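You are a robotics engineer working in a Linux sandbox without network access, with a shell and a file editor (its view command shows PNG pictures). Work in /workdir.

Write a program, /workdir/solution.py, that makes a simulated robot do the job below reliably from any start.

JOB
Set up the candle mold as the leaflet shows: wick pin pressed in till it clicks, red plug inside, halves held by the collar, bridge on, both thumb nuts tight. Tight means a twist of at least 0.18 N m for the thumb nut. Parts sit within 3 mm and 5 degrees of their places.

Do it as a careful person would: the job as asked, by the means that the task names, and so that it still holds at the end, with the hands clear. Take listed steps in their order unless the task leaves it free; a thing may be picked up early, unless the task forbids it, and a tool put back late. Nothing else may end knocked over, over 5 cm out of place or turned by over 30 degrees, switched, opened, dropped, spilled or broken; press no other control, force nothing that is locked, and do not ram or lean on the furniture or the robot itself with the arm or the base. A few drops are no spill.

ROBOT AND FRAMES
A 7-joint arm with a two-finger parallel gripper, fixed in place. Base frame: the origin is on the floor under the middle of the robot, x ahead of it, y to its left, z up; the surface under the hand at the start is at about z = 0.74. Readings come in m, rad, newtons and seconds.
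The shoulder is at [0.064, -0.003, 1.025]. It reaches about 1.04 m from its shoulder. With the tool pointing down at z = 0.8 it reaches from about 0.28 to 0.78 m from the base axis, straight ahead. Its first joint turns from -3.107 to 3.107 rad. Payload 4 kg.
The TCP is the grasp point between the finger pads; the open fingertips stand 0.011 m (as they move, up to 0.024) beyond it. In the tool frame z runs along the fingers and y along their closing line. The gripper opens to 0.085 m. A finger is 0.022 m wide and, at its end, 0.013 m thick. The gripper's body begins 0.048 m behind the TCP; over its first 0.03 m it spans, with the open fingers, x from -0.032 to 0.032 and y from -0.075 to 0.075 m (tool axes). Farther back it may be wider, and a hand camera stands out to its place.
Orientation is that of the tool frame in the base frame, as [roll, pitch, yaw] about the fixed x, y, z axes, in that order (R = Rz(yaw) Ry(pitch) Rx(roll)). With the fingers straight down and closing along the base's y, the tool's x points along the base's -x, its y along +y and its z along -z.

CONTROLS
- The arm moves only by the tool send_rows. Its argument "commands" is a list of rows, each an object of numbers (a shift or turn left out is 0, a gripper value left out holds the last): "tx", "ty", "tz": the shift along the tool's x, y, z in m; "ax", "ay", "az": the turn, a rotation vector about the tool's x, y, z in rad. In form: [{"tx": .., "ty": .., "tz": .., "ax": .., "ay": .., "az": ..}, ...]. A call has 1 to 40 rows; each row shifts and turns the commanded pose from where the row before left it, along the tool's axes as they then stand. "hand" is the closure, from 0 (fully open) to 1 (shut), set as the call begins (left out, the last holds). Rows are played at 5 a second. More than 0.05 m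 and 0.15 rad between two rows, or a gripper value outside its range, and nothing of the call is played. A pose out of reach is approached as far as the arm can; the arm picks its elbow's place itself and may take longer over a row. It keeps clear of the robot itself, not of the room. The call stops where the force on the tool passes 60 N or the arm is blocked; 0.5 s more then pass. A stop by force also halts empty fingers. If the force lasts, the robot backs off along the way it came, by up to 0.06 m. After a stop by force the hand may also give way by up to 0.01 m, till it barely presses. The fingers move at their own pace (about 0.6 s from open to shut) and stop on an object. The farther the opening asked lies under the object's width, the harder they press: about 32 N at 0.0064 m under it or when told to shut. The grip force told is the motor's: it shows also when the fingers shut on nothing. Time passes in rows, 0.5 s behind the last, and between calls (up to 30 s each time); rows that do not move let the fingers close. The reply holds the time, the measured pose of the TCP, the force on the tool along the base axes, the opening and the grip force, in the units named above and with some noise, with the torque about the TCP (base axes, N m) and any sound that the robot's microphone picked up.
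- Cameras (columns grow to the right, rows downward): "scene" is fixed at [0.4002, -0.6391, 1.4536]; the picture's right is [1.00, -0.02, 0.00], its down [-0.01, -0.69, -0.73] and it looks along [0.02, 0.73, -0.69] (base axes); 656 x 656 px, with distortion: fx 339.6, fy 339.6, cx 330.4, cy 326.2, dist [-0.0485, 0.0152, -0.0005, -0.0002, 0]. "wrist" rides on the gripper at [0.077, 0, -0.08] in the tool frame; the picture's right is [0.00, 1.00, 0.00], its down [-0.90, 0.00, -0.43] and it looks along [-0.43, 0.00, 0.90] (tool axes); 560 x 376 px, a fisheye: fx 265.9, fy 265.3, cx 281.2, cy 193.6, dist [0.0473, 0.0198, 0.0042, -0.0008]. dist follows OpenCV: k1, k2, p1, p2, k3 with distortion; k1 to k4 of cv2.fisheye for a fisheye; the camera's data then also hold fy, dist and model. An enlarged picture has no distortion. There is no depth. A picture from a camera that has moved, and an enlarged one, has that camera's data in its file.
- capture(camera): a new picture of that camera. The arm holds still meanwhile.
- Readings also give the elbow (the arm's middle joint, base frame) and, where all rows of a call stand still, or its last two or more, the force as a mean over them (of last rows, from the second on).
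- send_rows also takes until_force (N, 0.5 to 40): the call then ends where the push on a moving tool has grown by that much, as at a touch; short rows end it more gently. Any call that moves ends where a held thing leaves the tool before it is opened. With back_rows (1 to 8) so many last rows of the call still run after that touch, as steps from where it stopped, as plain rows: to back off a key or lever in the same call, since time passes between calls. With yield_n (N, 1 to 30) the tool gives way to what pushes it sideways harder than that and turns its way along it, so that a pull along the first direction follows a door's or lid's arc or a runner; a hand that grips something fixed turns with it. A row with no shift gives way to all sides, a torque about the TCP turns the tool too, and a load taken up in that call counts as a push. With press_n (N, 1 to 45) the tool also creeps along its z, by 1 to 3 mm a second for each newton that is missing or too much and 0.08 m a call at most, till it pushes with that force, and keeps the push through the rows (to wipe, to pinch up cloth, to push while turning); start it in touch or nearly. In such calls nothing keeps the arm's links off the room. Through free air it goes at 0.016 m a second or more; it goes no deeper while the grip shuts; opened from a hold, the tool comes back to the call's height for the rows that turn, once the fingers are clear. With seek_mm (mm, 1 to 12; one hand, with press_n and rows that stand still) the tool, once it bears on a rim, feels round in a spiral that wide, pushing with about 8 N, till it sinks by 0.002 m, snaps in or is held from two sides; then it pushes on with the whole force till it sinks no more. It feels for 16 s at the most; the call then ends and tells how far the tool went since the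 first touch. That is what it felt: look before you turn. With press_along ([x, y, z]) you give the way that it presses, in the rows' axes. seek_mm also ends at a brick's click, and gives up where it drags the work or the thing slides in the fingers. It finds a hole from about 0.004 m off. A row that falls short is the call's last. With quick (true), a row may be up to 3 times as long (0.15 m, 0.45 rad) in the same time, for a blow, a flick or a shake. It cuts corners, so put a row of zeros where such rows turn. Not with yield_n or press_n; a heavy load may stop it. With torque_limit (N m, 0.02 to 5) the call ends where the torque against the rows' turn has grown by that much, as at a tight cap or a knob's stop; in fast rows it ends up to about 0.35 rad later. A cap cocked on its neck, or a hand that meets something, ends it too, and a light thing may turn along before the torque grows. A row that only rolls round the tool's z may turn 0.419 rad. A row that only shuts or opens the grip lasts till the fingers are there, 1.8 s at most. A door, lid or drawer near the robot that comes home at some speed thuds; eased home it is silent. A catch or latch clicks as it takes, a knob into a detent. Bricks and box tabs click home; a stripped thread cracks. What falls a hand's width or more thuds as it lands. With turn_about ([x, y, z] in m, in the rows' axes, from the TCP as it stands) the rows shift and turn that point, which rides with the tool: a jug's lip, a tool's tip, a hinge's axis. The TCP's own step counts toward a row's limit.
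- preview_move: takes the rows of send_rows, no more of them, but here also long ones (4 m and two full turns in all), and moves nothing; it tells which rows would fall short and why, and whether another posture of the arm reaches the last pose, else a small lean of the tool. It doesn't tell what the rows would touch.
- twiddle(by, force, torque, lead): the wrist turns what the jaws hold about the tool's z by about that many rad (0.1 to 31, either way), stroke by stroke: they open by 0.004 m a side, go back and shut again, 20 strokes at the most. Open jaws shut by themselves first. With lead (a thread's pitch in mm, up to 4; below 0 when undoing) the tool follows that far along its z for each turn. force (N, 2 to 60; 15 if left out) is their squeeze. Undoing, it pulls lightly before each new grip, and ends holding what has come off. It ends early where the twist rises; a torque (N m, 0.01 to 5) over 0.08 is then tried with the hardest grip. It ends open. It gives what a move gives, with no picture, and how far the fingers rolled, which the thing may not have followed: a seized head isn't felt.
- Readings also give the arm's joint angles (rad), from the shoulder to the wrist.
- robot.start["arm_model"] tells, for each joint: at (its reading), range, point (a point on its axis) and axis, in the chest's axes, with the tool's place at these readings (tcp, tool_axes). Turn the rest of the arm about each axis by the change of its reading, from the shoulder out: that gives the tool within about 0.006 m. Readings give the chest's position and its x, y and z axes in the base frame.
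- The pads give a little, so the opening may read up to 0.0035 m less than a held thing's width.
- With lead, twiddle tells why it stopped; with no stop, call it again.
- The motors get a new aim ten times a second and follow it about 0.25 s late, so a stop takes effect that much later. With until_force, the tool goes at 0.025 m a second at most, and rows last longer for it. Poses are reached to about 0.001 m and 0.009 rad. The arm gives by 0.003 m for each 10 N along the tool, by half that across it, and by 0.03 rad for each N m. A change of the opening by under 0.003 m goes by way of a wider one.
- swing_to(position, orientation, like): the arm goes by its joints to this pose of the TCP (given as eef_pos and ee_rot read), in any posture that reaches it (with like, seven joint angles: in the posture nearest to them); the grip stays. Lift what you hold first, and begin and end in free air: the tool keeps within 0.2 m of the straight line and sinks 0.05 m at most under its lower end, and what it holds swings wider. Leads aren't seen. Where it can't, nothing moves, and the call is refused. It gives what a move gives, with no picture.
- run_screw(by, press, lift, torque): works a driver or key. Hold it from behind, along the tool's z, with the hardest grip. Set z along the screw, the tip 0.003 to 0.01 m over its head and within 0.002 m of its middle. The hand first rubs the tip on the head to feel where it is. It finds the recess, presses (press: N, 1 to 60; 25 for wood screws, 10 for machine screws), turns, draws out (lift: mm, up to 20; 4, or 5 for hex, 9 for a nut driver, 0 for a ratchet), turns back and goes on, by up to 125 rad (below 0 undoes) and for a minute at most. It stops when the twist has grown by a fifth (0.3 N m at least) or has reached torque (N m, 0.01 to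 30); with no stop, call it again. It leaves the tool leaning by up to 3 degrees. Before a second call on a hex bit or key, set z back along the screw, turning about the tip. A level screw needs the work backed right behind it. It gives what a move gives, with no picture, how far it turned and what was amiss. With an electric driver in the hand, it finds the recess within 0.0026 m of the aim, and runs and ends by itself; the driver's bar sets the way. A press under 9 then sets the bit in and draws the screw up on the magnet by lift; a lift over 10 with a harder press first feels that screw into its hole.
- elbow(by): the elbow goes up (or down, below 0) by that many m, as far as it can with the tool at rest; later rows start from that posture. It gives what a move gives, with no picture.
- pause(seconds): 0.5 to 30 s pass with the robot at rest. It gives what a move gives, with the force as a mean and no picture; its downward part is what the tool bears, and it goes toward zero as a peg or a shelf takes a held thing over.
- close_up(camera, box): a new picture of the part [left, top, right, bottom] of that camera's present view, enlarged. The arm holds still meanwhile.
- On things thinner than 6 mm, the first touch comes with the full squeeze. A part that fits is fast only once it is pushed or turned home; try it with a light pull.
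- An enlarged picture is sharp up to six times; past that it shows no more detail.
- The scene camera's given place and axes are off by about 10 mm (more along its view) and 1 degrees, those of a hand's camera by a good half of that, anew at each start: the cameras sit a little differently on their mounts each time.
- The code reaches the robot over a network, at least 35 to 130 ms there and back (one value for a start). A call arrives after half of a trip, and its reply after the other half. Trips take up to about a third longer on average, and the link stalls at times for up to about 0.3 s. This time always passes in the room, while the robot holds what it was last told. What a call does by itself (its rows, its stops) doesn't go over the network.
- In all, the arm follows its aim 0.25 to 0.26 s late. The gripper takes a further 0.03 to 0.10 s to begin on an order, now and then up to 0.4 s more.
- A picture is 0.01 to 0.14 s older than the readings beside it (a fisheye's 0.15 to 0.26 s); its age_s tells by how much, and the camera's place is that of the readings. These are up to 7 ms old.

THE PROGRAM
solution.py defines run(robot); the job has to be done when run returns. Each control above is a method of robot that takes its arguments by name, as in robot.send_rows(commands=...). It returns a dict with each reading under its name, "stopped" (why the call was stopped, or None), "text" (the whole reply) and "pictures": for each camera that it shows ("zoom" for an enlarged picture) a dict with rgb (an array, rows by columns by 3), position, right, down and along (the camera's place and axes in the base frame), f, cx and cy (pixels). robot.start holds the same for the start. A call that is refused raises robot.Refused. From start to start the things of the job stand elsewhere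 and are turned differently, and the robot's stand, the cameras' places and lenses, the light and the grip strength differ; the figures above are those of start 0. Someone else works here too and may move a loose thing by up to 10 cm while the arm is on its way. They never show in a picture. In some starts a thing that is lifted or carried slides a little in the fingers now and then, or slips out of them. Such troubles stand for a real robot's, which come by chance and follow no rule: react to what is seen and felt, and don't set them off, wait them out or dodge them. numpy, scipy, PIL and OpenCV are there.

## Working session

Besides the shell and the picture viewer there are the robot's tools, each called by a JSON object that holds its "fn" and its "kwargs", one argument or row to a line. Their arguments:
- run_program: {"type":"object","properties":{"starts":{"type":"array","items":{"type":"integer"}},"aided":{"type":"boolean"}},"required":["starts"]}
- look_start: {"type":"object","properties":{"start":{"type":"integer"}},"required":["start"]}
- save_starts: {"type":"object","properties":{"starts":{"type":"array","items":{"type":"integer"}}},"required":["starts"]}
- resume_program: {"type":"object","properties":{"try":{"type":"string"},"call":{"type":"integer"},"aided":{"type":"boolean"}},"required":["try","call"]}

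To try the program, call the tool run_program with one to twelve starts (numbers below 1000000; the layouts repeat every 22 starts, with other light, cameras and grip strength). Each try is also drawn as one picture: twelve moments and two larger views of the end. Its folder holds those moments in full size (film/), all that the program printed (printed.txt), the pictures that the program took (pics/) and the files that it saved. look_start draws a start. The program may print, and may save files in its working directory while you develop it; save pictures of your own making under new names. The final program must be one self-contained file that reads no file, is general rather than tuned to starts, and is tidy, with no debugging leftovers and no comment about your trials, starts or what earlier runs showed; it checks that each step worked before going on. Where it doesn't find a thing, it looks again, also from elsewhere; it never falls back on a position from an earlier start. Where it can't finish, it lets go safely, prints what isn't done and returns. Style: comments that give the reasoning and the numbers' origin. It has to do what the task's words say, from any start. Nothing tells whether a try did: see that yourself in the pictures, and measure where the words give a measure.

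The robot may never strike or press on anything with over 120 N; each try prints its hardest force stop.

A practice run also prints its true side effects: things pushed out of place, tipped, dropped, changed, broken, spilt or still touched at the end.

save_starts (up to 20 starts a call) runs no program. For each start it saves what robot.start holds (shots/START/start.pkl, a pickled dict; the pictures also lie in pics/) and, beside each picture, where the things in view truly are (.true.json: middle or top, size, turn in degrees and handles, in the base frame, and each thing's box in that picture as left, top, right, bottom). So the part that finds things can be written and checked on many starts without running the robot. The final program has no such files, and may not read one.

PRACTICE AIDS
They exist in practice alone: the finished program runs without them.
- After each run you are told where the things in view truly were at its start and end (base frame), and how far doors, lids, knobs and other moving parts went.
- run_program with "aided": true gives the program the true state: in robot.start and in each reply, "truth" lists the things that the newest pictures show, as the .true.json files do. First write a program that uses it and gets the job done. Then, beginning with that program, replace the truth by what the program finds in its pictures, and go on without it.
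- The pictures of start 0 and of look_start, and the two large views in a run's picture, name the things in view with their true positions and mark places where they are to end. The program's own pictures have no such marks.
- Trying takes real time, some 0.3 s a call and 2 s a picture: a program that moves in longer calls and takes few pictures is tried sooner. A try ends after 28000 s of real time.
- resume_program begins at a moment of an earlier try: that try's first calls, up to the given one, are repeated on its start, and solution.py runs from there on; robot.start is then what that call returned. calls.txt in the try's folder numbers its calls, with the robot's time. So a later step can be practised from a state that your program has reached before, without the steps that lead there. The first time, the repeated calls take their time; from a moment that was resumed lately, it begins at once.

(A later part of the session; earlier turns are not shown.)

{"fn": "run_program", "kwargs": {
  "starts": [1,4,7,12],
  "aided": true
}}

```text
start 1: the program ran to its end; ended at 74 s after 42 calls; force stops 0; side effects: none; picture: runs/017_start1/film.png
truly, at the start (base frame, m): mold plug middle [0.542, 0.461, 0.749], turned 135.0 degrees; mold half middle [0.761, 0.403, 0.78], turned -132.0 degrees; mold half middle [0.497, 0.255, 0.78], turned -11.0 degrees; mold collar middle [0.574, 0.155, 0.749], turned -100.0 degrees; wick bridge middle [0.732, 0.043, 0.746], turned -55.0 degrees; wick pin middle [0.709, 0.556, 0.804], turned 180.0 degrees; thumb nut middle [0.583, 0.062, 0.748], turned 91.0 degrees; thumb nut middle [0.641, 0.011, 0.748], turned 124.0 degrees; clay wheel bead middle [0.58, -0.085, 0.748], turned -70.0 degrees; clay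 bowl bead middle [0.67, -0.085, 0.751], turned -70.0 degrees; clay ball bead middle [0.58, -0.17, 0.755], turned -70.0 degrees; mold foot middle [0.64, 0.32, 0.799], turned -90.0 degrees; clay barrel bead middle [0.66, -0.17, 0.749], turned -70.0 degrees; clay bird middle [0.735, -0.13, 0.763], turned -90.0 degrees
truly, at the end (base frame, m): mold plug middle [0.542, 0.461, 0.749], turned 135.0 degrees; mold half middle [0.761, 0.403, 0.78], turned -132.0 degrees; mold half middle [0.497, 0.255, 0.78], turned -11.0 degrees; mold collar middle [0.574, 0.155, 0.749], turned -100.0 degrees; wick bridge middle [0.732, 0.043, 0.746], turned -55.0 degrees; wick pin middle [0.709, 0.556, 0.804], turned 180.0 degrees; thumb nut middle [0.583, 0.062, 0.748], turned 91.0 degrees; thumb nut middle [0.641, 0.011, 0.748], turned 124.0 degrees; clay bowl bead middle [0.67, -0.085, 0.751], turned -70.0 degrees; clay wheel bead middle [0.58, -0.085, 0.748], turned -70.0 degrees; clay bird middle [0.735, -0.13, 0.763], turned -90.0 degrees; clay barrel bead middle [0.66, -0.17, 0.749], turned -70.0 degrees; clay ball bead middle [0.58, -0.17, 0.755], turned -70.0 degrees; mold foot middle [0.64, 0.32, 0.799], turned -90.0 degrees; totem foot middle [0.63, -0.3, 0.761], turned -90.0 degrees; leaflet middle [0.939, -0.3, 0.873], turned -90.0 degrees
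None [-0.4  0.4 -0.2] [ 0.48  0.92 -0.  ] [-0.17  0.14 -0.48  1.74  0.1   0.92 -0.09]
None [-0.5  1.1  0.2] [ 0.62  1.07 -1.84] [ 0.22  0.8  -0.17  1.16 -0.22  1.05 -1.94]
None [ 1.8 -1.6  0.6] [ 0.69  1.46 -1.21] [ 0.44  0.97 -0.22  0.72  0.18  1.46 -1.29]
None [-0.8 -0.2 -1.1] [ 0.48  0.42 -0.  ] [ 0.22  0.59 -0.43  1.72  0.55  0.48 -0.47]
None [-0.4  0.1  0.3] [0.69 1.46 1.21] [ 0.28  1.06 -0.77  0.69  0.65  1.55  0.96]
None [-0.3  1.2  0.3] [0.62 1.07 1.84] [ 0.35  0.92 -0.8   1.15  1.    1.31  1.51]
None [ 1.7 -2.2  1.3] [ 0.58  0.85 -0.  ] [ 0.51  0.68 -0.64  1.34  0.53  0.92 -0.36]
None [-1.5  1.2 -3.5] [ 0.58  0.85 -0.  ] [ 0.19  0.67 -0.57  1.34  0.48  0.91 -0.34]
None [ 0.1 -1.1  4.1] [ 0.58  0.85 -0.  ] [-0.14  0.65 -0.5   1.33  0.41  0.91 -0.28]
None [ 0.8  3.  -1.4] [ 0.39  0.6  -0.  ] [-0.35  0.18 -0.6   2.04  0.22  0.62 -0.21]
None [-0.1 -0.1 -0.5] [ 0.39  0.6  -0.  ] [-0.17  0.19 -0.77  2.05  0.26  0.62 -0.25]
None [ 0.  -0.7 -0.7] [0.39 0.6  0.  ] [ 0.09  0.21 -0.87  2.05  0.33  0.63 -0.31]
None [-2.1 -3.3  2.2] [0.69 1.44 0.8 ] [ 0.55  1.08 -0.76  0.7   0.65  1.51  0.55]
None [0.3 1.7 0.1] [0.73 1.69 1.51] [ 0.76  1.21 -0.62  0.28  0.88  1.75  1.43]
None [ 0.5 -0.4 -0.8] [0.72 1.19 2.24] [ 0.78  1.22 -0.65  0.41  1.07  1.28  2.12]
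None [ 0.2 -0.3  1.4] [0.54 1.03 0.8 ] [ 0.13  0.7  -0.67  1.49  0.46  1.11  0.44]
None [0.4 1.9 0.5] [ 0.71  1.07 -0.  ] [ 0.43  1.14 -0.41  0.53  0.42  1.12 -0.12]
None [ 0.5 -2.1  0.1] [0.57 1.08 0.8 ] [-0.04  0.75 -0.61  1.38  0.44  1.14  0.48]
None [-1.1  1.3 -1.9] [0.56 1.06 0.8 ] [-0.21  0.72 -0.59  1.42  0.42  1.12  0.48]
None [1.5 0.  0.2] [0.7  1.47 0.8 ] [-0.06  1.08 -0.5   0.62  0.44  1.5   0.65]
None [-2.8 -0.1 -1.5] [0.61 1.18 0.8 ] [-0.25  0.83 -0.55  1.21  0.42  1.22  0.52]

start 4: the program ran to its end; ended at 76 s after 42 calls; force stops 0; side effects: none; picture: runs/017_start4/film.png
truly, at the start (base frame, m): mold plug middle [0.625, 0.286, 0.749], turned 128.0 degrees; mold half middle [0.861, 0.322, 0.78], turned -104.0 degrees; mold half middle [0.636, 0.146, 0.78], turned 152.0 degrees; mold collar middle [0.562, 0.003, 0.749], turned -15.0 degrees; wick bridge middle [0.763, -0.125, 0.746], turned -1.0 degrees; wick pin middle [0.809, 0.356, 0.804], turned 180.0 degrees; thumb nut middle [0.6, -0.083, 0.748], turned 32.0 degrees; thumb nut middle [0.601, -0.173, 0.748], turned -80.0 degrees
truly, at the end (base frame, m): mold plug middle [0.625, 0.286, 0.749], turned 128.0 degrees; mold half middle [0.861, 0.322, 0.78], turned -104.0 degrees; mold half middle [0.636, 0.146, 0.78], turned 152.0 degrees; mold collar middle [0.562, 0.003, 0.749], turned -15.0 degrees; wick bridge middle [0.763, -0.125, 0.746], turned -1.0 degrees; wick pin middle [0.809, 0.356, 0.804], turned 180.0 degrees; thumb nut middle [0.6, -0.083, 0.748], turned 32.0 degrees; thumb nut middle [0.601, -0.173, 0.748], turned -80.0 degrees; clay wheel bead middle [0.68, -0.285, 0.748], turned -70.0 degrees; clay bowl bead middle [0.77, -0.285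, 0.751], turned -70.0 degrees; clay ball bead middle [0.68, -0.37, 0.755], turned -70.0 degrees; clay barrel bead middle [0.76, -0.37, 0.749], turned -70.0 degrees; clay bird middle [0.835, -0.33, 0.763], turned -90.0 degrees; mold foot middle [0.74, 0.12, 0.799], turned -90.0 degrees; totem foot middle [0.73, -0.5, 0.761], turned -90.0 degrees
None [-1.  -0.1  1.8] [ 0.48  0.92 -0.  ] [ 0.6   0.11  0.4   1.77 -0.07  0.92  0.07]
None [ 1.7 -0.7  0.3] [ 0.64  1.13 -1.88] [ 0.26  0.91  0.66  1.03 -0.87  1.31 -1.62]
None [-1.2  0.9 -1.9] [ 0.72  1.6  -1.21] [ 0.31  1.1   0.62  0.48 -0.55  1.64 -1.07]
None [0.1 0.  0.2] [ 0.51  0.46 -0.  ] [ 0.38  0.61  0.32  1.64 -0.41  0.49  0.34]
None [ 0.1  0.1 -0.1] [0.72 1.6  1.21] [ 0.18  1.09  0.12  0.44 -0.11  1.61  1.24]
None [-0.3  0.5 -0.7] [0.64 1.13 1.88] [0.42 0.85 0.13 1.03 0.24 1.12 1.94]
None [ 0.9 -2.6  0.5] [ 0.58  0.85 -0.  ] [ 0.74  0.6   0.35  1.36 -0.28  0.87  0.21]
None [-1.4  4.3 -1.5] [ 0.58  0.85 -0.  ] [ 0.43  0.61  0.44  1.36 -0.35  0.88  0.24]
None [ 2.2 -3.2  2.3] [ 0.58  0.85 -0.  ] [ 0.09  0.63  0.52  1.34 -0.42  0.91  0.3 ]
None [-1.4  3.4 -0.5] [ 0.39  0.6  -0.  ] [ 0.4   0.13  0.62  2.08 -0.15  0.61  0.15]
None [ 0.5 -0.4  0.5] [ 0.39  0.6  -0.  ] [ 0.56  0.12  0.44  2.08 -0.12  0.61  0.13]
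None [-2.5 -0.7 -0.1] [0.39 0.6  0.  ] [ 0.74  0.12  0.27  2.08 -0.08  0.6   0.08]
None [ 3.2 -1.   0.9] [0.66 1.32 0.8 ] [ 0.5   0.9   0.1   0.92 -0.08  1.32  0.85]
None [-1.3 -1.2 -0.6] [0.73 1.69 1.5 ] [0.59 1.15 0.12 0.33 0.19 1.68 1.52]
None [0.5 1.3 0.1] [0.69 1.07 2.17] [0.64 1.05 0.07 0.68 0.38 1.05 2.19]
None [ 0.3  0.1 -0.2] [0.7 0.8 0. ] [ 0.4   1.12  0.09  0.61 -0.1   0.81  0.04]
None [ 0.   0.3 -1.2] [0.62 1.21 0.8 ] [ 0.22  0.8  -0.06  1.14  0.04  1.21  0.78]
None [-1.8 -1.5  1.2] [0.53 1.02 0.8 ] [-0.    0.59 -0.01  1.53  0.01  1.03  0.8 ]
None [1.7 0.4 1.7] [0.58 1.1  0.8 ] [-0.13  0.68  0.04  1.35 -0.02  1.11  0.82]
None [ 0.8  1.6 -2.3] [ 0.68  1.17 -0.  ] [-0.1   0.96  0.22  0.82 -0.2   1.18  0.09]
None [-0.6 -1.9  0.7] [0.6  1.15 0.8 ] [-0.27  0.73  0.09  1.27 -0.07  1.14  0.86]

start 7: the program ran to its end; ended at 73 s after 42 calls; force stops 0; side effects: none; picture: runs/017_start7/film.png
truly, at the start (base frame, m): mold plug middle [0.562, 0.385, 0.749], turned 123.0 degrees; mold half middle [0.548, 0.464, 0.78], turned 51.0 degrees; mold half middle [0.624, 0.318, 0.78], turned -118.0 degrees; mold collar middle [0.465, 0.122, 0.749], turned -101.0 degrees; wick bridge middle [0.663, 0.012, 0.746], turned 17.0 degrees; wick pin middle [0.709, 0.406, 0.804], turned 180.0 degrees; thumb nut middle [0.541, -0.064, 0.748], turned -72.0 degrees; thumb nut middle [0.654, -0.065, 0.748], turned -147.0 degrees; clay wheel bead middle [0.58, -0.235, 0.748], turned -70.0 degrees; clay bowl bead middle [0.67, -0.235, 0.751], turned -70.0 degrees; clay ball bead middle [0.58, -0.32, 0.755], turned -70.0 degrees; clay barrel bead middle [0.66, -0.32, 0.749], turned -70.0 degrees; clay bird middle [0.735, -0.28, 0.763], turned -90.0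 degrees; mold foot middle [0.64, 0.17, 0.799], turned -90.0 degrees; totem foot middle [0.63, -0.45, 0.761], turned -90.0 degrees; leaflet middle [0.882, 0.074, 0.873], turned -84.0 degrees
truly, at the end (base frame, m): mold plug middle [0.562, 0.385, 0.749], turned 123.0 degrees; mold half middle [0.548, 0.464, 0.78], turned 51.0 degrees; mold half middle [0.624, 0.318, 0.78], turned -118.0 degrees; mold collar middle [0.465, 0.122, 0.749], turned -101.0 degrees; wick bridge middle [0.663, 0.012, 0.746], turned 17.0 degrees; wick pin middle [0.709, 0.406, 0.804], turned 180.0 degrees; thumb nut middle [0.541, -0.064, 0.748], turned -72.0 degrees; thumb nut middle [0.654, -0.065, 0.748], turned -147.0 degrees; clay wheel bead middle [0.58, -0.235, 0.748], turned -70.0 degrees; clay bowl bead middle [0.67, -0.235, 0.751], turned -70.0 degrees; mold foot middle [0.64, 0.17, 0.799], turned -90.0 degrees; clay ball bead middle [0.58, -0.32, 0.755], turned -70.0 degrees; clay barrel bead middle [0.66, -0.32, 0.749], turned -70.0 degrees; clay bird middle [0.735, -0.28, 0.763], turned -90.0 degrees; leaflet middle [0.882, 0.074, 0.873], turned -84.0 degrees; totem foot middle [0.63, -0.45, 0.761], turned -90.0 degrees
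None [0.4 0.3 1. ] [ 0.48  0.92 -0.  ] [ 0.32  0.11  0.07  1.76 -0.01  0.92  0.01]
None [-1.2  0.4 -1.5] [ 0.56  0.96 -1.77] [ 0.25  0.67  0.33  1.43 -0.63  1.04 -1.61]
None [0.7 0.4 0.5] [ 0.63  1.28 -1.22] [ 0.42  0.8   0.26  1.07 -0.19  1.3  -1.09]
None [-0.5 -1.1  0.7] [ 0.43  0.33 -0.  ] [ 0.22  0.44 -0.08  1.93  0.12  0.32 -0.11]
None [ 0.6  1.4 -1.3] [0.63 1.28 1.22] [ 0.07  0.84 -0.46  1.05  0.35  1.32  1.01]
None [-0.3 -0.2 -0.4] [0.56 0.96 1.77] [ 0.22  0.72 -0.52  1.4   0.76  1.1   1.52]
None [-0.6 -1.2  0.6] [0.58 0.85 0.  ] [ 0.51  0.61 -0.24  1.35  0.2   0.85 -0.14]
None [-0.6  0.4 -0.2] [ 0.58  0.85 -0.  ] [ 0.2   0.6  -0.15  1.34  0.12  0.86 -0.08]
None [-0.1  0.1  0.5] [ 0.58  0.85 -0.  ] [-0.11  0.6  -0.05  1.35  0.05  0.85 -0.04]
None [1.  0.9 1.3] [ 0.39  0.6  -0.  ] [-0.13  0.13 -0.09  2.06  0.02  0.6  -0.02]
None [ 0.3 -1.1 -2. ] [ 0.39  0.6  -0.  ] [ 0.07  0.14 -0.24  2.06  0.07  0.6  -0.06]
None [-1.1  1.   1.8] [ 0.39  0.6  -0.  ] [ 0.27  0.14 -0.39  2.05  0.1   0.61 -0.1 ]
None [ 0.2 -0.8 -0.9] [0.7  1.47 0.8 ] [ 0.63  1.07 -0.47  0.64  0.41  1.5   0.66]
None [ 0.3  0.4 -0.1] [0.66 1.32 0.8 ] [ 0.48  0.94 -0.46  0.92  0.38  1.35  0.6 ]
None [ 0.1 -0.1  0.4] [0.73 1.69 1.49] [ 0.65  1.18 -0.37  0.29  0.64  1.73  1.45]
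None [-0.7  0.1 -1.1] [0.63 0.89 2.03] [ 0.57  0.92 -0.44  1.06  0.93  1.02  1.84]
None [0.1 0.  0.2] [0.67 1.37 0.8 ] [ 0.36  0.98 -0.44  0.83  0.37  1.39  0.63]
None [-0.5  1.1  1.4] [0.46 0.89 0.8 ] [-0.03  0.48 -0.46  1.8   0.26  0.93  0.56]
None [-0.7 -3.2 -0.1] [0.63 1.23 0.8 ] [-0.13  0.84 -0.32  1.09  0.25  1.25  0.65]
None [ 0.1  0.4 -0.1] [0.63 1.22 0.8 ] [-0.24  0.83 -0.29  1.11  0.22  1.24  0.66]
None [ 0.4 -0.1 -1.1] [0.52 0.99 0.8 ] [-0.35  0.59 -0.34  1.59  0.22  1.    0.61]

start 12: the program ran to its end; ended at 75 s after 42 calls; force stops 0; side effects: none; picture: runs/017_start12/film.png
truly, at the start (base frame, m): mold plug middle [0.559, 0.143, 0.749], turned 154.0 degrees; mold half middle [0.752, 0.08, 0.78], turned 131.0 degrees; mold half middle [0.471, 0.101, 0.78], turned -153.0 degrees; mold collar middle [0.52, -0.073, 0.749], turned -54.0 degrees; wick bridge middle [0.767, -0.043, 0.746], turned -108.0 degrees; wick pin middle [0.708, 0.256, 0.804], turned 180.0 degrees; thumb nut middle [0.611, -0.259, 0.748], turned -150.0 degrees; thumb nut middle [0.594, -0.196, 0.748], turned 93.0 degrees; mold foot middle [0.64, 0.02, 0.799], turned -90.0 degrees; leaflet middle [0.924, -0.055, 0.873], turned -89.0 degrees
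truly, at the end (base frame, m): mold plug middle [0.559, 0.143, 0.749], turned 154.0 degrees; mold half middle [0.752, 0.08, 0.78], turned 131.0 degrees; mold half middle [0.471, 0.101, 0.78], turned -153.0 degrees; mold collar middle [0.52, -0.073, 0.749], turned -54.0 degrees; wick bridge middle [0.767, -0.043, 0.746], turned -108.0 degrees; wick pin middle [0.708, 0.256, 0.804], turned 180.0 degrees; thumb nut middle [0.611, -0.259, 0.748], turned -150.0 degrees; thumb nut middle [0.594, -0.196, 0.748], turned 93.0 degrees; clay wheel bead middle [0.58, -0.385, 0.748], turned -70.0 degrees; clay bowl bead middle [0.67, -0.385, 0.751], turned -70.0 degrees; clay bird middle [0.735, -0.43, 0.763], turned -90.0 degrees; clay ball bead middle [0.58, -0.47, 0.755], turned -70.0 degrees; clay barrel bead middle [0.66, -0.47, 0.749], turned -70.0 degrees; mold foot middle [0.64, 0.02, 0.799], turned -90.0 degrees; totem foot middle [0.63, -0.6, 0.761], turned -90.0 degrees; leaflet middle [0.924, -0.055, 0.873], turned -89.0 degrees
None [-0.1 -0.2 -0. ] [ 0.48  0.92 -0.  ] [-0.12  0.14 -0.41  1.74  0.08  0.92 -0.07]
None [ 0.3  0.9 -0.4] [ 0.54  0.92 -1.74] [-0.19  0.61  0.01  1.51 -0.41  0.93 -1.74]
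None [-0.3 -0.6  0.3] [ 0.61  1.22 -1.22] [ 0.01  0.73 -0.07  1.19  0.05  1.22 -1.25]
unreachable [0.5698 0.0176 0.9023] (np.float64(0.40663064940836247), np.float64(0.2914278034030493), np.float64(-7.2488048052237035e-16))
None [-0.3  0.2 -0.2] [ 0.41  0.29 -0.  ] [-0.2   0.42 -0.31  1.99  0.42  0.32 -0.39]
None [-0.2  0.6  0.4] [0.61 1.22 1.22] [-0.34  0.85 -0.77  1.18  0.57  1.32  0.85]
None [ 0.4 -0.1 -0.3] [0.54 0.92 1.74] [-0.2   0.77 -0.83  1.48  0.97  1.21  1.35]
None [-0.9 -0.4  2. ] [ 0.58  0.85 -0.  ] [ 0.08  0.66 -0.58  1.34  0.48  0.91 -0.33]
None [-0.9  0.4 -0.8] [ 0.58  0.85 -0.  ] [-0.24  0.65 -0.5   1.34  0.41  0.89 -0.28]
None [-0.1 -0.1  0.3] [ 0.58  0.85 -0.  ] [-0.56  0.63 -0.41  1.34  0.34  0.88 -0.24]
None [1.1 0.6 1.2] [ 0.39  0.6  -0.  ] [-0.78  0.16 -0.55  2.05  0.18  0.61 -0.18]
None [-2.3 -1.4  0.4] [ 0.39  0.6  -0.  ] [-0.57  0.17 -0.66  2.05  0.19  0.62 -0.18]
None [ 1.1  0.2 -0.7] [ 0.39  0.6  -0.  ] [-0.32  0.2  -0.8   2.04  0.3   0.62 -0.29]
None [-0.4  0.2  0.5] [0.73 1.69 1.48] [ 0.44  1.2  -0.67  0.31  0.92  1.75  1.38]
None [0.6 0.9 0. ] [0.57 0.76 1.88] [ 0.21  0.86 -0.77  1.36  1.22  1.09  1.57]
None [-0.3 -0.4  1.1] [0.55 1.05 0.8 ] [-0.11  0.73 -0.69  1.45  0.49  1.13  0.42]
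None [ 0.4  0.  -0.9] [0.46 0.89 0.8 ] [-0.27  0.56 -0.75  1.79  0.45  0.97  0.37]
None [0.4 0.6 0.4] [0.72 1.6  0.8 ] [ 0.02  1.18 -0.58  0.39  0.53  1.63  0.69]
None [-0.6  1.1 -0.3] [ 0.67  1.15 -0.  ] [-0.22  0.99 -0.47  0.83  0.44  1.2  -0.2 ]
None [-0.1 -1.4 -1.3] [0.5  0.96 0.8 ] [-0.62  0.64 -0.72  1.65  0.47  1.03  0.39]
None [-0.5 -0.3  0.4] [0.6  1.15 0.8 ] [-0.66  0.82 -0.63  1.24  0.48  1.23  0.48]
None [0.9 0.8 0.5] [0.64 1.25 0.8 ] [-0.69  0.91 -0.59  1.04  0.47  1.31  0.53]
```

```bash
cd /workdir; ls runs | tail -4
```

```text
017_start1
017_start12
017_start4
017_start7
```

{"fn": "run_program", "kwargs": {
  "starts": [22,24,25,27,28,30,31,32,33,35,36,37],
  "aided": true
}}

```text
start 22: the program ran to its end; ended at 74 s after 42 calls; force stops 0; side effects: none; picture: runs/018_start22/film.png
truly, at the start (base frame, m): mold plug middle [0.532, 0.199, 0.749], turned 171.0 degrees; mold half middle [0.62, 0.33, 0.78], turned -43.0 degrees; mold half middle [0.497, 0.281, 0.78], turned 31.0 degrees; mold collar middle [0.571, 0.121, 0.749], turned 116.0 degrees; wick bridge middle [0.693, -0.018, 0.746], turned 78.0 degrees; wick pin middle [0.759, 0.406, 0.804], turned 180.0 degrees; thumb nut middle [0.641, -0.162, 0.748], turned -24.0 degrees; thumb nut middle [0.61, -0.051, 0.748], turned -170.0 degrees; mold foot middle [0.69, 0.17, 0.799], turned -90.0 degrees
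truly, at the end (base frame, m): mold plug middle [0.532, 0.199, 0.749], turned 171.0 degrees; mold half middle [0.62, 0.33, 0.78], turned -43.0 degrees; mold half middle [0.497, 0.281, 0.78], turned 31.0 degrees; mold collar middle [0.571, 0.121, 0.749], turned 116.0 degrees; wick bridge middle [0.693, -0.018, 0.746], turned 78.0 degrees; wick pin middle [0.759, 0.406, 0.804], turned 180.0 degrees; thumb nut middle [0.641, -0.162, 0.748], turned -24.0 degrees; thumb nut middle [0.61, -0.051, 0.748], turned -170.0 degrees; clay wheel bead middle [0.63, -0.235, 0.748], turned -70.0 degrees; clay bowl bead middle [0.72, -0.235, 0.751], turned -70.0 degrees; clay ball bead middle [0.63, -0.32, 0.755], turned -70.0 degrees; clay barrel bead middle [0.71, -0.32, 0.749], turned -70.0 degrees; clay bird middle [0.785, -0.28, 0.763], turned -90.0 degrees; totem foot middle [0.68, -0.45, 0.761], turned -90.0 degrees; mold foot middle [0.69, 0.17, 0.799], turned -90.0 degrees; clay block bead middle [0.63, -0.58, 0.75], turned -70.0 degrees
None [ 0.1  0.7 -0. ] [ 0.48  0.92 -0.  ] [ 0.48  0.11  0.27  1.77 -0.05  0.92  0.05]
None [-2.3 -1.4 -1.6] [ 0.61  1.05 -1.83] [ 0.34  0.8   0.56  1.23 -0.78  1.2  -1.59]
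None [1.6 0.2 0.9] [ 0.68  1.43 -1.21] [ 0.44  0.96  0.49  0.79 -0.4   1.47 -1.04]
None [-0.   0.7  0.5] [ 0.47  0.4  -0.  ] [ 0.36  0.52  0.14  1.77 -0.18  0.4   0.16]
None [ 0.1 -0.3 -1.7] [0.68 1.43 1.21] [ 0.19  0.94 -0.16  0.78  0.13  1.43  1.16]
None [0.2 0.  0.5] [0.61 1.05 1.83] [ 0.37  0.77 -0.18  1.2   0.51  1.09  1.75]
None [ 0.3 -0.4 -0.1] [ 0.58  0.85 -0.  ] [ 0.65  0.59  0.05  1.36 -0.04  0.84  0.03]
None [-2.4  2.1 -1.4] [ 0.58  0.85 -0.  ] [ 0.35  0.59  0.13  1.35 -0.1   0.86  0.06]
None [ 0.2 -3.   0.8] [ 0.58  0.85 -0.  ] [ 0.02  0.6   0.23  1.35 -0.19  0.87  0.15]
None [0.6 0.6 1.5] [ 0.39  0.6  -0.  ] [ 0.15  0.12  0.24  2.07 -0.06  0.6   0.05]
None [-2.   0.2 -0.6] [0.39 0.6  0.  ] [ 0.33  0.12  0.08  2.07 -0.02  0.6   0.03]
None [2.2 2.2 0.4] [ 0.39  0.6  -0.  ] [ 0.52  0.14 -0.08  2.05  0.03  0.61 -0.04]
None [-0.7 -0.9 -0.8] [0.55 1.05 0.8 ] [ 0.46  0.64 -0.17  1.46  0.11  1.05  0.72]
None [-0.5 -1.   1.2] [0.68 1.37 0.8 ] [ 0.48  0.95 -0.14  0.82  0.12  1.37  0.74]
None [ 1.   1.9 -1.5] [0.73 1.69 1.5 ] [ 0.65  1.19 -0.08  0.25  0.37  1.73  1.5 ]
None [-0.1 -0.4  1.4] [0.67 0.99 2.12] [ 0.67  0.98 -0.12  0.83  0.6   1.01  2.07]
None [-0.2 -0.8  0.3] [0.54 1.04 0.8 ] [ 0.4   0.61  0.01  1.5  -0.    1.03  0.8 ]
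None [-1.3  0.5 -0.3] [0.56 1.06 0.8 ] [ 0.27  0.64  0.07  1.44 -0.05  1.07  0.84]
None [ 2.7  0.  -0.1] [0.66 1.32 0.8 ] [ 0.02  0.9   0.13  0.91 -0.1   1.33  0.86]
None [-1.1  0.7  1. ] [0.58 1.12 0.8 ] [-0.    0.69  0.17  1.34 -0.12  1.12  0.89]
None [-2.9 -0.4 -1.6] [0.63 1.23 0.8 ] [-0.18  0.81  0.2   1.11 -0.16  1.23  0.9 ]

start 24: the program ran to its end; ended at 74 s after 42 calls; force stops 0; side effects: none; picture: runs/018_start24/film.png
truly, at the start (base frame, m): mold plug middle [0.519, 0.32, 0.749], turned 5.0 degrees; mold half middle [0.767, 0.276, 0.78], turned 7.0 degrees; mold half middle [0.496, 0.427, 0.78], turned 174.0 degrees; mold collar middle [0.521, 0.144, 0.749], turned -87.0 degrees; wick bridge middle [0.74, 0.087, 0.746], turned 160.0 degrees; wick pin middle [0.709, 0.456, 0.804], turned 180.0 degrees; thumb nut middle [0.54, 0.003, 0.748], turned -38.0 degrees; thumb nut middle [0.62, -0.027, 0.748], turned -89.0 degrees; clay wheel bead middle [0.58, -0.185, 0.748], turned -70.0 degrees; clay bowl bead middle [0.67, -0.185, 0.751], turned -70.0 degrees; clay ball bead middle [0.58, -0.27, 0.755], turned -70.0 degrees; clay barrel bead middle [0.66, -0.27, 0.749], turned -70.0 degrees; clay bird middle [0.735, -0.23, 0.763], turned -90.0 degrees; mold foot middle [0.64, 0.22, 0.799], turned -90.0 degrees
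truly, at the end (base frame, m): mold plug middle [0.519, 0.32, 0.749], turned 5.0 degrees; mold half middle [0.767, 0.276, 0.78], turned 7.0 degrees; mold half middle [0.496, 0.427, 0.78], turned 174.0 degrees; mold collar middle [0.521, 0.144, 0.749], turned -87.0 degrees; wick bridge middle [0.74, 0.087, 0.746], turned 160.0 degrees; wick pin middle [0.709, 0.456, 0.804], turned 180.0 degrees; thumb nut middle [0.54, 0.003, 0.748], turned -38.0 degrees; thumb nut middle [0.62, -0.027, 0.748], turned -89.0 degrees; clay bowl bead middle [0.67, -0.185, 0.751], turned -70.0 degrees; clay wheel bead middle [0.58, -0.185, 0.748], turned -70.0 degrees; clay bird middle [0.735, -0.23, 0.763], turned -90.0 degrees; clay ball bead middle [0.58, -0.27, 0.755], turned -70.0 degrees; clay barrel bead middle [0.66, -0.27, 0.749], turned -70.0 degrees; mold foot middle [0.64, 0.22, 0.799], turned -90.0 degrees; totem foot middle [0.63, -0.4, 0.761], turned -90.0 degrees
None [-0.8 -0.  -0.2] [ 0.48  0.92 -0.  ] [-2.17 -0.19 -2.21  1.74 -0.26  0.95  0.29]
None [ 0.3 -1.2  0.3] [ 0.58  0.99 -1.79] [-2.56 -0.86 -2.18  1.33 -1.06  1.36 -1.36]
None [ 0.1  1.5 -0.3] [ 0.65  1.32 -1.22] [-2.45 -0.97 -2.21  0.96 -0.73  1.5  -0.81]
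None [0.  0.3 0.4] [ 0.44  0.35 -0.  ] [-2.45 -0.52 -2.58  1.86 -0.75  0.48  0.72]
None [-0.5 -1.8  0.5] [0.65 1.32 1.22] [-2.58 -0.89 -2.52  0.98 -0.47  1.4   1.51]
None [ 0.7 -0.  -0.7] [0.58 0.99 1.79] [-2.31 -0.75 -2.58  1.34 -0.1   0.95  2.17]
None [-0.1  0.4 -0.3] [ 0.58  0.85 -0.  ] [-2.01 -0.71 -2.32  1.33 -0.68  1.    0.5 ]
None [1.4 0.6 1.4] [0.58 0.85 0.  ] [-2.37 -0.73 -2.26  1.31 -0.74  1.04  0.52]
None [-2.1  1.2 -3.1] [ 0.58  0.85 -0.  ] [-2.7  -0.75 -2.2   1.35 -0.79  1.04  0.57]
None [ 0.8 -1.6  2.2] [ 0.39  0.6  -0.  ] [-2.19 -0.29 -1.93  2.04 -0.54  0.72  0.59]
None [ 0.3  1.5 -1.5] [ 0.39  0.6  -0.  ] [-1.92 -0.27 -2.02  2.04 -0.5   0.7   0.54]
None [ 0.4 -0.9 -1.1] [ 0.39  0.6  -0.  ] [-1.64 -0.23 -2.1   2.05 -0.43  0.65  0.48]
None [-1.   1.5 -0.1] [0.64 1.25 0.8 ] [-2.15 -0.9  -2.53  1.03 -0.48  1.35  1.1 ]
None [-0.2 -1.7  0.5] [0.73 1.69 1.5 ] [-2.34 -1.17 -2.51  0.34 -0.28  1.67  1.65]
None [-0.9  1.8 -0.3] [0.66 0.95 2.08] [-2.16 -0.99 -2.58  0.9  -0.11  0.91  2.42]
None [-0.2 -0.4  0.1] [0.59 1.13 0.8 ] [-2.21 -0.81 -2.41  1.28 -0.54  1.25  1.22]
None [ 0.  -1.7 -0.2] [ 0.72  1.38 -0.  ] [-2.67 -1.19 -2.31  0.4  -0.8   1.47  0.2 ]
None [-0.9  2.2  0.5] [0.52 0.99 0.8 ] [-2.4  -0.67 -2.34  1.59 -0.53  1.11  1.29]
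None [ 1.1 -0.8 -0.8] [0.71 1.53 0.8 ] [-2.9  -1.14 -2.4   0.5  -0.66  1.62  1.02]
None [ 0.2  0.7 -0.8] [0.51 0.98 0.8 ] [-2.65 -0.69 -2.26  1.6  -0.57  1.13  1.34]
None [-0.2 -0.7 -0.8] [0.59 1.13 0.8 ] [-2.82 -0.85 -2.3   1.27 -0.62  1.29  1.27]

start 25: the program ran to its end; ended at 52 s after 42 calls; force stops 0; side effects: none; picture: runs/018_start25/film.png
truly, at the start (base frame, m): mold plug middle [0.552, 0.412, 0.749], turned 154.0 degrees; mold half middle [0.494, 0.286, 0.78], turned 32.0 degrees; mold half middle [0.681, 0.083, 0.78], turned -134.0 degrees; mold collar middle [0.554, 0.149, 0.749], turned 159.0 degrees; wick bridge middle [0.77, 0.042, 0.746], turned -87.0 degrees; wick pin middle [0.759, 0.456, 0.804], turned 180.0 degrees; thumb nut middle [0.643, -0.007, 0.748], turned -54.0 degrees; thumb nut middle [0.702, -0.057, 0.748], turned -157.0 degrees; clay wheel bead middle [0.63, -0.185, 0.748], turned -70.0 degrees; clay ball bead middle [0.63, -0.27, 0.755], turned -70.0 degrees; clay bowl bead middle [0.72, -0.185, 0.751], turned -70.0 degrees
truly, at the end (base frame, m): mold plug middle [0.552, 0.412, 0.749], turned 154.0 degrees; mold half middle [0.494, 0.286, 0.78], turned 32.0 degrees; mold half middle [0.681, 0.083, 0.78], turned -134.0 degrees; mold collar middle [0.554, 0.149, 0.749], turned 159.0 degrees; wick bridge middle [0.77, 0.042, 0.746], turned -87.0 degrees; wick pin middle [0.759, 0.456, 0.804], turned 180.0 degrees; thumb nut middle [0.643, -0.007, 0.748], turned -54.0 degrees; thumb nut middle [0.702, -0.057, 0.748], turned -157.0 degrees; clay bowl bead middle [0.72, -0.185, 0.751], turned -70.0 degrees; clay wheel bead middle [0.63, -0.185, 0.748], turned -70.0 degrees; clay bird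 middle [0.785, -0.23, 0.763], turned -90.0 degrees; clay barrel bead middle [0.71, -0.27, 0.749], turned -70.0 degrees; clay ball bead middle [0.63, -0.27, 0.755], turned -70.0 degrees; mold foot middle [0.69, 0.22, 0.799], turned -90.0 degrees; totem foot middle [0.68, -0.4, 0.761], turned -90.0 degrees; leaflet middle [0.957, 0.229, 0.873], turned -85.0 degrees
proached as far as the arm can: row 2 (row 2: joint 1 at its end (1 is at the shoulder); short by 0.001 m and 0.087 rad)']
None [-9.2 -0.5 -1.5] [0.69 1.48 1.21] [ 3.06 -1.26  1.59  0.78  1.25  1.73 -1.84]
  [16 t=18.7] ['out of reach, approached as far as the arm can: row 2 (row 2: joint 1 at its end (1 is at the shoulder); short by 0.002 m and 0.07 rad)']
None [ 23.2 -33.1   3.2] [0.62 1.08 1.85] [ 3.06 -1.27  1.58  0.75  1.25  1.74 -1.78]
  [19 t=19.8] ['out of reach, approached as far as the arm can: row 2 (row 2: joint 1 at its end (1 is at the shoulder); short by 0.013 m and 0.087 rad)']
None [ 135.3 -200.1  -49.7] [ 0.58  0.85 -0.  ] [ 3.06 -1.27  1.59  0.76  1.25  1.74 -1.77]
  [22 t=21.0] ['out of reach, approached as far as the arm can: row 2 (row 2: joint 1 at its end (1 is at the shoulder); short by 0.003 m and 0.07 rad)']
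None [ 19.8   0.3 -48.5] [0.58 0.85 0.  ] [ 3.06 -1.26  1.59  0.77  1.25  1.74 -1.75]
None [ 1.9 -0.5  0.1] [ 0.58  0.85 -0.  ] [ 2.48 -1.19  1.42  1.37  1.47  1.54 -0.78]
None [-0.9 -1.2 -0. ] [ 0.39  0.6  -0.  ] [ 2.16 -1.07  1.15  2.09  1.26  1.53 -1.24]
None [-0.7  0.4 -0.2] [ 0.39  0.6  -0.  ] [ 2.48 -1.03  1.18  2.1   1.25  1.47 -1.22]
None [ 1.  -0.1  0.1] [0.39 0.6  0.  ] [ 2.79 -0.99  1.22  2.08  1.22  1.42 -1.19]
  [37 t=34.4] ['out of reach, approached as far as the arm can: row 6 (row 6: joint 1 at its end (1 is at the shoulder); short by 0.004 m and 0.017 rad)']
None [-75.  -72.7  36. ] [0.67 1.35 0.8 ] [ 3.06 -1.01  1.65  1.55  1.06  1.37 -0.33]
None [ 0.5 -0.1 -1.5] [0.55 1.05 0.8 ] [ 3.04 -1.1   1.68  1.49  1.09  1.5   0.03]
  [43 t=37.9] ['out of reach, approached as far as the arm can: row 2 (row 2: joint 1 at its end (1 is at the shoulder); short by 0.015 m and 0.07 rad)']
None [-146.1  -89.3  -21. ] [0.73 1.69 1.5 ] [ 3.06 -1.14  1.61  1.46  1.14  1.59  0.04]
  [46 t=39.0] ['out of reach, approached as far as the arm can: row 2 (row 2: joint 1 at its end (1 is at the shoulder); short by 0.016 m and 0.105 rad)']
None [-218.5 -170.2  -13.9] [0.7  1.09 2.18] [ 3.06 -1.14  1.61  1.46  1.14  1.59  0.03]
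None [0.6 0.2 0. ] [0.55 1.04 0.8 ] [ 2.75 -1.14  1.61  1.5   1.14  1.57 -0.01]
None [-0.3  1.3  0.6] [0.65 1.3  0.8 ] [ 2.82 -1.22  1.7   1.    1.21  1.66  0.26]
None [-0.3 -1.1 -0.3] [ 0.67  1.16 -0.  ] [ 2.81 -1.22  1.8   0.86  1.24  1.46 -0.44]
None [ 1.4 -0.6  0.1] [0.61 1.18 0.8 ] [ 2.57 -1.18  1.67  1.21  1.17  1.61  0.15]
None [-1.   0.3 -0.5] [0.67 1.36 0.8 ] [ 2.65 -1.23  1.72  0.9   1.21  1.67  0.33]

start 27: the program ran to its end; ended at 72 s after 42 calls; force stops 0; side effects: none; picture: runs/018_start27/film.png
truly, at the start (base frame, m): mold plug middle [0.565, 0.315, 0.749], turned 2.0 degrees; mold half middle [0.663, 0.315, 0.78], turned -106.0 degrees; mold half middle [0.549, 0.154, 0.78], turned -177.0 degrees; mold collar middle [0.539, 0.071, 0.749], turned -14.0 degrees; wick bridge middle [0.737, -0.037, 0.746], turned 122.0 degrees; wick pin middle [0.759, 0.406, 0.804], turned 180.0 degrees; thumb nut middle [0.634, -0.074, 0.748], turned 40.0 degrees; thumb nut middle [0.636, -0.135, 0.748], turned 12.0 degrees
truly, at the end (base frame, m): mold plug middle [0.565, 0.315, 0.749], turned 2.0 degrees; mold half middle [0.663, 0.315, 0.78], turned -106.0 degrees; mold half middle [0.549, 0.154, 0.78], turned -177.0 degrees; mold collar middle [0.539, 0.071, 0.749], turned -14.0 degrees; wick bridge middle [0.737, -0.037, 0.746], turned 122.0 degrees; wick pin middle [0.759, 0.406, 0.804], turned 180.0 degrees; thumb nut middle [0.634, -0.074, 0.748], turned 40.0 degrees; thumb nut middle [0.636, -0.135, 0.748], turned 12.0 degrees; clay wheel bead middle [0.63, -0.235, 0.748], turned -70.0 degrees; clay bowl bead middle [0.72, -0.235, 0.751], turned -70.0 degrees; clay ball bead middle [0.63, -0.32, 0.755], turned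 -70.0 degrees; clay bird middle [0.785, -0.28, 0.763], turned -90.0 degrees; clay barrel bead middle [0.71, -0.32, 0.749], turned -70.0 degrees; mold foot middle [0.69, 0.17, 0.799], turned -90.0 degrees; totem foot middle [0.68, -0.45, 0.761], turned -90.0 degrees
None [ 0.2  0.4 -0.1] [ 0.48  0.92 -0.  ] [ 0.26  0.12  0.02  1.76 -0.01  0.92  0.01]
None [-0.3 -1.8 -1. ] [ 0.61  1.05 -1.83] [ 0.22  0.77  0.31  1.23 -0.61  1.12 -1.68]
None [0.3 0.9 0.8] [ 0.68  1.43 -1.21] [ 0.36  0.94  0.26  0.78 -0.22  1.44 -1.11]
None [-0.3 -0.1 -0. ] [ 0.47  0.4  -0.  ] [ 0.23  0.53 -0.05  1.76  0.09  0.41 -0.08]
None [-0.1 -0.5  0.2] [0.68 1.43 1.21] [ 0.12  0.96 -0.39  0.78  0.32  1.44  1.08]
None [ 0.2  0.8 -0.1] [0.61 1.05 1.83] [ 0.25  0.81 -0.43  1.2   0.7   1.15  1.64]
None [-0.  -0.3 -0.5] [ 0.58  0.85 -0.  ] [ 0.52  0.6  -0.18  1.35  0.16  0.85 -0.11]
None [-0.6  0.2 -1. ] [ 0.58  0.85 -0.  ] [ 0.21  0.6  -0.1   1.34  0.08  0.86 -0.05]
None [-0.1  0.1  0.5] [ 0.58  0.85 -0.  ] [-0.11  0.6  -0.    1.34  0.    0.86  0.  ]
None [-0.7  1.3 -1.1] [ 0.39  0.6  -0.  ] [-0.09  0.13 -0.03  2.07  0.01  0.6  -0.02]
None [ 0.1 -1.2  0.3] [0.39 0.6  0.  ] [ 0.1   0.13 -0.18  2.06  0.05  0.61 -0.04]
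None [-0.1  0.4 -0.4] [ 0.39  0.6  -0.  ] [ 0.3   0.14 -0.33  2.06  0.1   0.6  -0.09]
None [0.1 0.2 0.3] [0.62 1.21 0.8 ] [ 0.37  0.84 -0.41  1.12  0.32  1.24  0.6 ]
None [-1.   0.1  0.3] [0.73 1.69 1.5 ] [ 0.61  1.17 -0.34  0.32  0.62  1.71  1.44]
None [-0.4 -0.3 -0.2] [0.67 0.99 2.12] [ 0.58  1.01 -0.37  0.82  0.83  1.08  1.99]
None [0.9 0.3 0.1] [0.7 1.5 0.8] [ 0.37  1.09 -0.46  0.58  0.4   1.52  0.66]
None [0.2 0.3 0.2] [0.54 1.04 0.8 ] [ 0.02  0.67 -0.48  1.47  0.32  1.08  0.54]
None [-0.3  0.2  0.3] [0.52 0.99 0.8 ] [-0.13  0.6  -0.44  1.59  0.29  1.02  0.56]
None [-0.7 -0.7 -0.7] [0.7  1.49 0.8 ] [-0.14  1.07 -0.34  0.6   0.3   1.5   0.7 ]
None [ 0.5 -0.8  0.7] [0.61 1.17 0.8 ] [-0.3   0.79 -0.35  1.2   0.27  1.2   0.62]
None [-0.2 -0.4 -0.1] [0.62 1.2  0.8 ] [-0.4   0.82 -0.35  1.14  0.26  1.23  0.64]

start 28: the program ran to its end; ended at 75 s after 42 calls; force stops 0; side effects: none; picture: runs/018_start28/film.png
truly, at the start (base frame, m): mold plug middle [0.597, 0.23, 0.749], turned 171.0 degrees; mold half middle [0.472, 0.074, 0.78], turned -29.0 degrees; mold half middle [0.494, -0.029, 0.78], turned -172.0 degrees; mold collar middle [0.531, -0.119, 0.749], turned 102.0 degrees; wick bridge middle [0.72, -0.165, 0.746], turned 47.0 degrees; wick pin middle [0.708, 0.256, 0.804], turned 180.0 degrees; thumb nut middle [0.628, -0.14, 0.748], turned 121.0 degrees; thumb nut middle [0.582, -0.248, 0.748], turned 151.0 degrees; clay wheel bead middle [0.58, -0.385, 0.748], turned -70.0 degrees; mold foot middle [0.64, 0.02, 0.799], turned -90.0 degrees; clay bowl bead middle [0.67, -0.385, 0.751], turned -70.0 degrees; clay ball bead middle [0.58, -0.47, 0.755], turned -70.0 degrees; clay barrel bead middle [0.66, -0.47, 0.749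], turned -70.0 degrees; clay bird middle [0.735, -0.43, 0.763], turned -90.0 degrees
truly, at the end (base frame, m): mold plug middle [0.597, 0.23, 0.749], turned 171.0 degrees; mold half middle [0.472, 0.074, 0.78], turned -29.0 degrees; mold half middle [0.494, -0.029, 0.78], turned -172.0 degrees; mold collar middle [0.531, -0.119, 0.749], turned 102.0 degrees; wick bridge middle [0.72, -0.165, 0.746], turned 47.0 degrees; wick pin middle [0.708, 0.256, 0.804], turned 180.0 degrees; thumb nut middle [0.628, -0.14, 0.748], turned 121.0 degrees; thumb nut middle [0.582, -0.248, 0.748], turned 151.0 degrees; clay wheel bead middle [0.58, -0.385, 0.748], turned -70.0 degrees; clay bowl bead middle [0.67, -0.385, 0.751], turned -70.0 degrees; clay ball bead middle [0.58, -0.47, 0.755], turned -70.0 degrees; clay bird middle [0.735, -0.43, 0.763], turned -90.0 degrees; clay barrel bead middle [0.66, -0.47, 0.749], turned -70.0 degrees; mold foot middle [0.64, 0.02, 0.799], turned -90.0 degrees; totem foot middle [0.63, -0.6, 0.761], turned -90.0 degrees; leaflet middle [0.933, 0.034, 0.873], turned -89.0 degrees
None [ 1.3  0.1 -0.1] [ 0.48  0.92 -0.  ] [ 0.26  0.12  0.01  1.76  0.    0.92 -0.  ]
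None [-1.8  2.1 -0.9] [ 0.54  0.92 -1.74] [ 0.03  0.62  0.36  1.52 -0.64  1.01 -1.56]
None [ 0.4 -0.8  1. ] [ 0.61  1.22 -1.22] [ 0.19  0.74  0.29  1.2  -0.21  1.24 -1.08]
unreachable [0.5698 0.0176 0.9023] (np.float64(0.40663064940836247), np.float64(0.2914278034030493), np.float64(-7.2488048052237035e-16))
None [ 0.2 -0.7 -1.2] [ 0.41  0.29 -0.  ] [-0.02  0.4  -0.07  2.    0.09  0.29 -0.08]
None [-0.8  0.3  1.4] [0.61 1.22 1.22] [-0.2   0.78 -0.45  1.18  0.33  1.25  1.  ]
None [0.8 0.4 0. ] [0.54 0.92 1.74] [-0.04  0.68 -0.52  1.49  0.75  1.07  1.49]
None [ 0.1  0.6 -1.3] [ 0.58  0.85 -0.  ] [ 0.26  0.61 -0.23  1.34  0.18  0.86 -0.12]
None [-1.8 -2.4  1.3] [ 0.58  0.85 -0.  ] [-0.06  0.6  -0.15  1.35  0.12  0.85 -0.08]
None [0.6 0.4 2.6] [ 0.58  0.85 -0.  ] [-0.36  0.6  -0.05  1.34  0.04  0.86 -0.03]
None [-0.4  3.4  2.3] [ 0.39  0.6  -0.  ] [-0.35  0.12 -0.07  2.06  0.03  0.61 -0.05]
None [-0.  -0.9 -0.6] [ 0.39  0.6  -0.  ] [-0.17  0.14 -0.22  2.06  0.06  0.61 -0.05]
None [-0.7  0.2 -1.4] [ 0.39  0.6  -0.  ] [ 0.04  0.14 -0.36  2.06  0.1   0.59 -0.09]
None [ 0.1 -0.4 -0.9] [0.61 1.19 0.8 ] [ 0.18  0.83 -0.47  1.17  0.36  1.23  0.57]
None [-0.5  0.6 -0.7] [0.73 1.69 1.48] [ 0.48  1.18 -0.39  0.3   0.66  1.73  1.43]
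None [1.3 0.3 0.6] [0.57 0.76 1.88] [ 0.34  0.77 -0.48  1.37  1.01  0.94  1.65]
None [-0.1 -0.8 -0.1] [0.46 0.89 0.8 ] [-0.05  0.45 -0.31  1.82  0.18  0.9   0.64]
None [ 0.7 -0.7  0.2] [0.47 0.91 0.8 ] [-0.24  0.48 -0.23  1.76  0.13  0.92  0.69]
None [-0.4 -1.2 -1.3] [0.61 1.19 0.8 ] [-0.32  0.78 -0.15  1.18  0.11  1.19  0.73]
None [-0.6  0.5  0.5] [0.7 1.5 0.8] [-0.28  1.06 -0.13  0.59  0.11  1.5   0.76]
None [-0.5  2.1  2.6] [0.52 0.99 0.8 ] [-0.35  0.56 -0.16  1.59  0.1   1.    0.71]
None [ 1.2  0.5 -2.7] [0.61 1.17 0.8 ] [-0.49  0.76 -0.09  1.21  0.06  1.17  0.76]

start 30: the program ran to its end; ended at 72 s after 42 calls; force stops 0; side effects: none; picture: runs/018_start30/film.png
truly, at the start (base frame, m): mold plug middle [0.574, 0.143, 0.749], turned -25.0 degrees; mold half middle [0.615, 0.381, 0.78], turned 138.0 degrees; mold half middle [0.529, 0.265, 0.78], turned -57.0 degrees; mold collar middle [0.576, 0.021, 0.749], turned 29.0 degrees; wick bridge middle [0.672, -0.09, 0.746], turned 159.0 degrees; wick pin middle [0.758, 0.306, 0.804], turned 180.0 degrees; thumb nut middle [0.507, -0.065, 0.748], turned -14.0 degrees; thumb nut middle [0.574, -0.104, 0.748], turned 174.0 degrees; clay wheel bead middle [0.63, -0.335, 0.748], turned -70.0 degrees
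truly, at the end (base frame, m): mold plug middle [0.574, 0.143, 0.749], turned -25.0 degrees; mold half middle [0.615, 0.381, 0.78], turned 138.0 degrees; mold half middle [0.529, 0.265, 0.78], turned -57.0 degrees; mold collar middle [0.576, 0.021, 0.749], turned 29.0 degrees; wick bridge middle [0.672, -0.09, 0.746], turned 159.0 degrees; wick pin middle [0.758, 0.306, 0.804], turned 180.0 degrees; thumb nut middle [0.507, -0.065, 0.748], turned -14.0 degrees; thumb nut middle [0.574, -0.104, 0.748], turned 174.0 degrees; mold foot middle [0.69, 0.07, 0.799], turned -90.0 degrees; clay wheel bead middle [0.63, -0.335, 0.748], turned -70.0 degrees; clay bowl bead middle [0.72, -0.335, 0.751], turned -70.0 degrees; clay ball bead middle [0.63, -0.42, 0.755], turned -70.0 degrees; clay bird middle [0.785, -0.38, 0.763], turned -90.0 degrees; clay barrel bead middle [0.71, -0.42, 0.749], turned -70.0 degrees; leaflet middle [0.947, 0.083, 0.873], turned -78.0 degrees
None [-0.3  0.2 -0.1] [ 0.48  0.92 -0.  ] [ 0.09  0.12 -0.18  1.75  0.03  0.92 -0.02]
None [-2.5  0.1  0.8] [ 0.59  1.01 -1.81] [ 0.    0.71  0.19  1.32 -0.52  1.04 -1.71]
None [ 2.6 -0.1 -0.6] [ 0.66  1.36 -1.21] [ 0.18  0.88  0.14  0.89 -0.11  1.38 -1.16]
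None [-0.1 -1.4 -0.3] [ 0.46  0.37 -0.  ] [-0.03  0.5  -0.18  1.83  0.24  0.38 -0.21]
None [ 0.9  0.8 -0.8] [0.66 1.36 1.21] [-0.1   0.94 -0.54  0.88  0.44  1.41  1.  ]
None [-0.4 -0.1  1.8] [0.59 1.01 1.81] [ 0.01  0.8  -0.61  1.28  0.83  1.19  1.54]
None [-2.   1.1  0.1] [0.58 0.85 0.  ] [ 0.26  0.62 -0.37  1.35  0.3   0.86 -0.22]
None [-0.3 -3.2 -0.2] [ 0.58  0.85 -0.  ] [-0.05  0.62 -0.27  1.34  0.22  0.87 -0.14]
None [-0.1  3.3  3.1] [ 0.58  0.85 -0.  ] [-0.36  0.6  -0.19  1.34  0.16  0.87 -0.12]
None [ 1.2 -2.3 -2.3] [ 0.39  0.6  -0.  ] [-0.44  0.14 -0.23  2.06  0.07  0.58 -0.06]
None [-0.3  2.   0.9] [ 0.39  0.6  -0.  ] [-0.22  0.14 -0.37  2.05  0.12  0.61 -0.11]
None [-1.  -2.3 -1.8] [ 0.39  0.6  -0.  ] [-0.08  0.16 -0.57  2.06  0.16  0.6  -0.15]
None [0.  1.4 1.8] [0.7  1.47 0.8 ] [ 0.46  1.08 -0.57  0.62  0.51  1.52  0.62]
None [ 1.6 -1.8 -1.9] [0.57 1.09 0.8 ] [ 0.16  0.77 -0.64  1.37  0.46  1.16  0.47]
None [-1.6  3.1  2.7] [0.73 1.69 1.49] [ 0.5   1.2  -0.51  0.28  0.78  1.75  1.42]
None [-0.8 -0.9 -0.6] [0.63 0.88 2.02] [ 0.36  0.93 -0.58  1.09  1.06  1.07  1.78]
None [ 1.4 -2.5  0.3] [0.56 1.08 0.8 ] [-0.01  0.72 -0.5   1.39  0.36  1.13  0.54]
None [1.4 1.4 0.4] [0.55 1.04 0.8 ] [-0.23  0.67 -0.47  1.46  0.32  1.08  0.54]
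None [-0.9 -0.1  2.6] [0.49 0.94 0.8 ] [-0.44  0.53 -0.44  1.7   0.27  0.96  0.56]
None [ 0.7 -1.9 -1.5] [0.65 1.28 0.8 ] [-0.3   0.9  -0.37  0.99  0.3   1.31  0.64]
None [-1.3  0.9 -0.9] [0.56 1.06 0.8 ] [-0.44  0.68 -0.4   1.44  0.28  1.08  0.58]

start 31: the program ran to its end; ended at 73 s after 42 calls; force stops 0; side effects: none; picture: runs/018_start31/film.png
truly, at the start (base frame, m): mold plug middle [0.554, 0.361, 0.749], turned -60.0 degrees; mold half middle [0.615, 0.448, 0.78], turned 77.0 degrees; mold half middle [0.632, 0.366, 0.78], turned -143.0 degrees; mold collar middle [0.585, 0.12, 0.749], turned -78.0 degrees; wick bridge middle [0.726, 0.013, 0.746], turned 117.0 degrees; wick pin middle [0.759, 0.456, 0.804], turned 180.0 degrees; thumb nut middle [0.548, -0.07, 0.748], turned -64.0 degrees; thumb nut middle [0.696, -0.103, 0.748], turned -56.0 degrees; mold foot middle [0.69, 0.22, 0.799], turned -90.0 degrees
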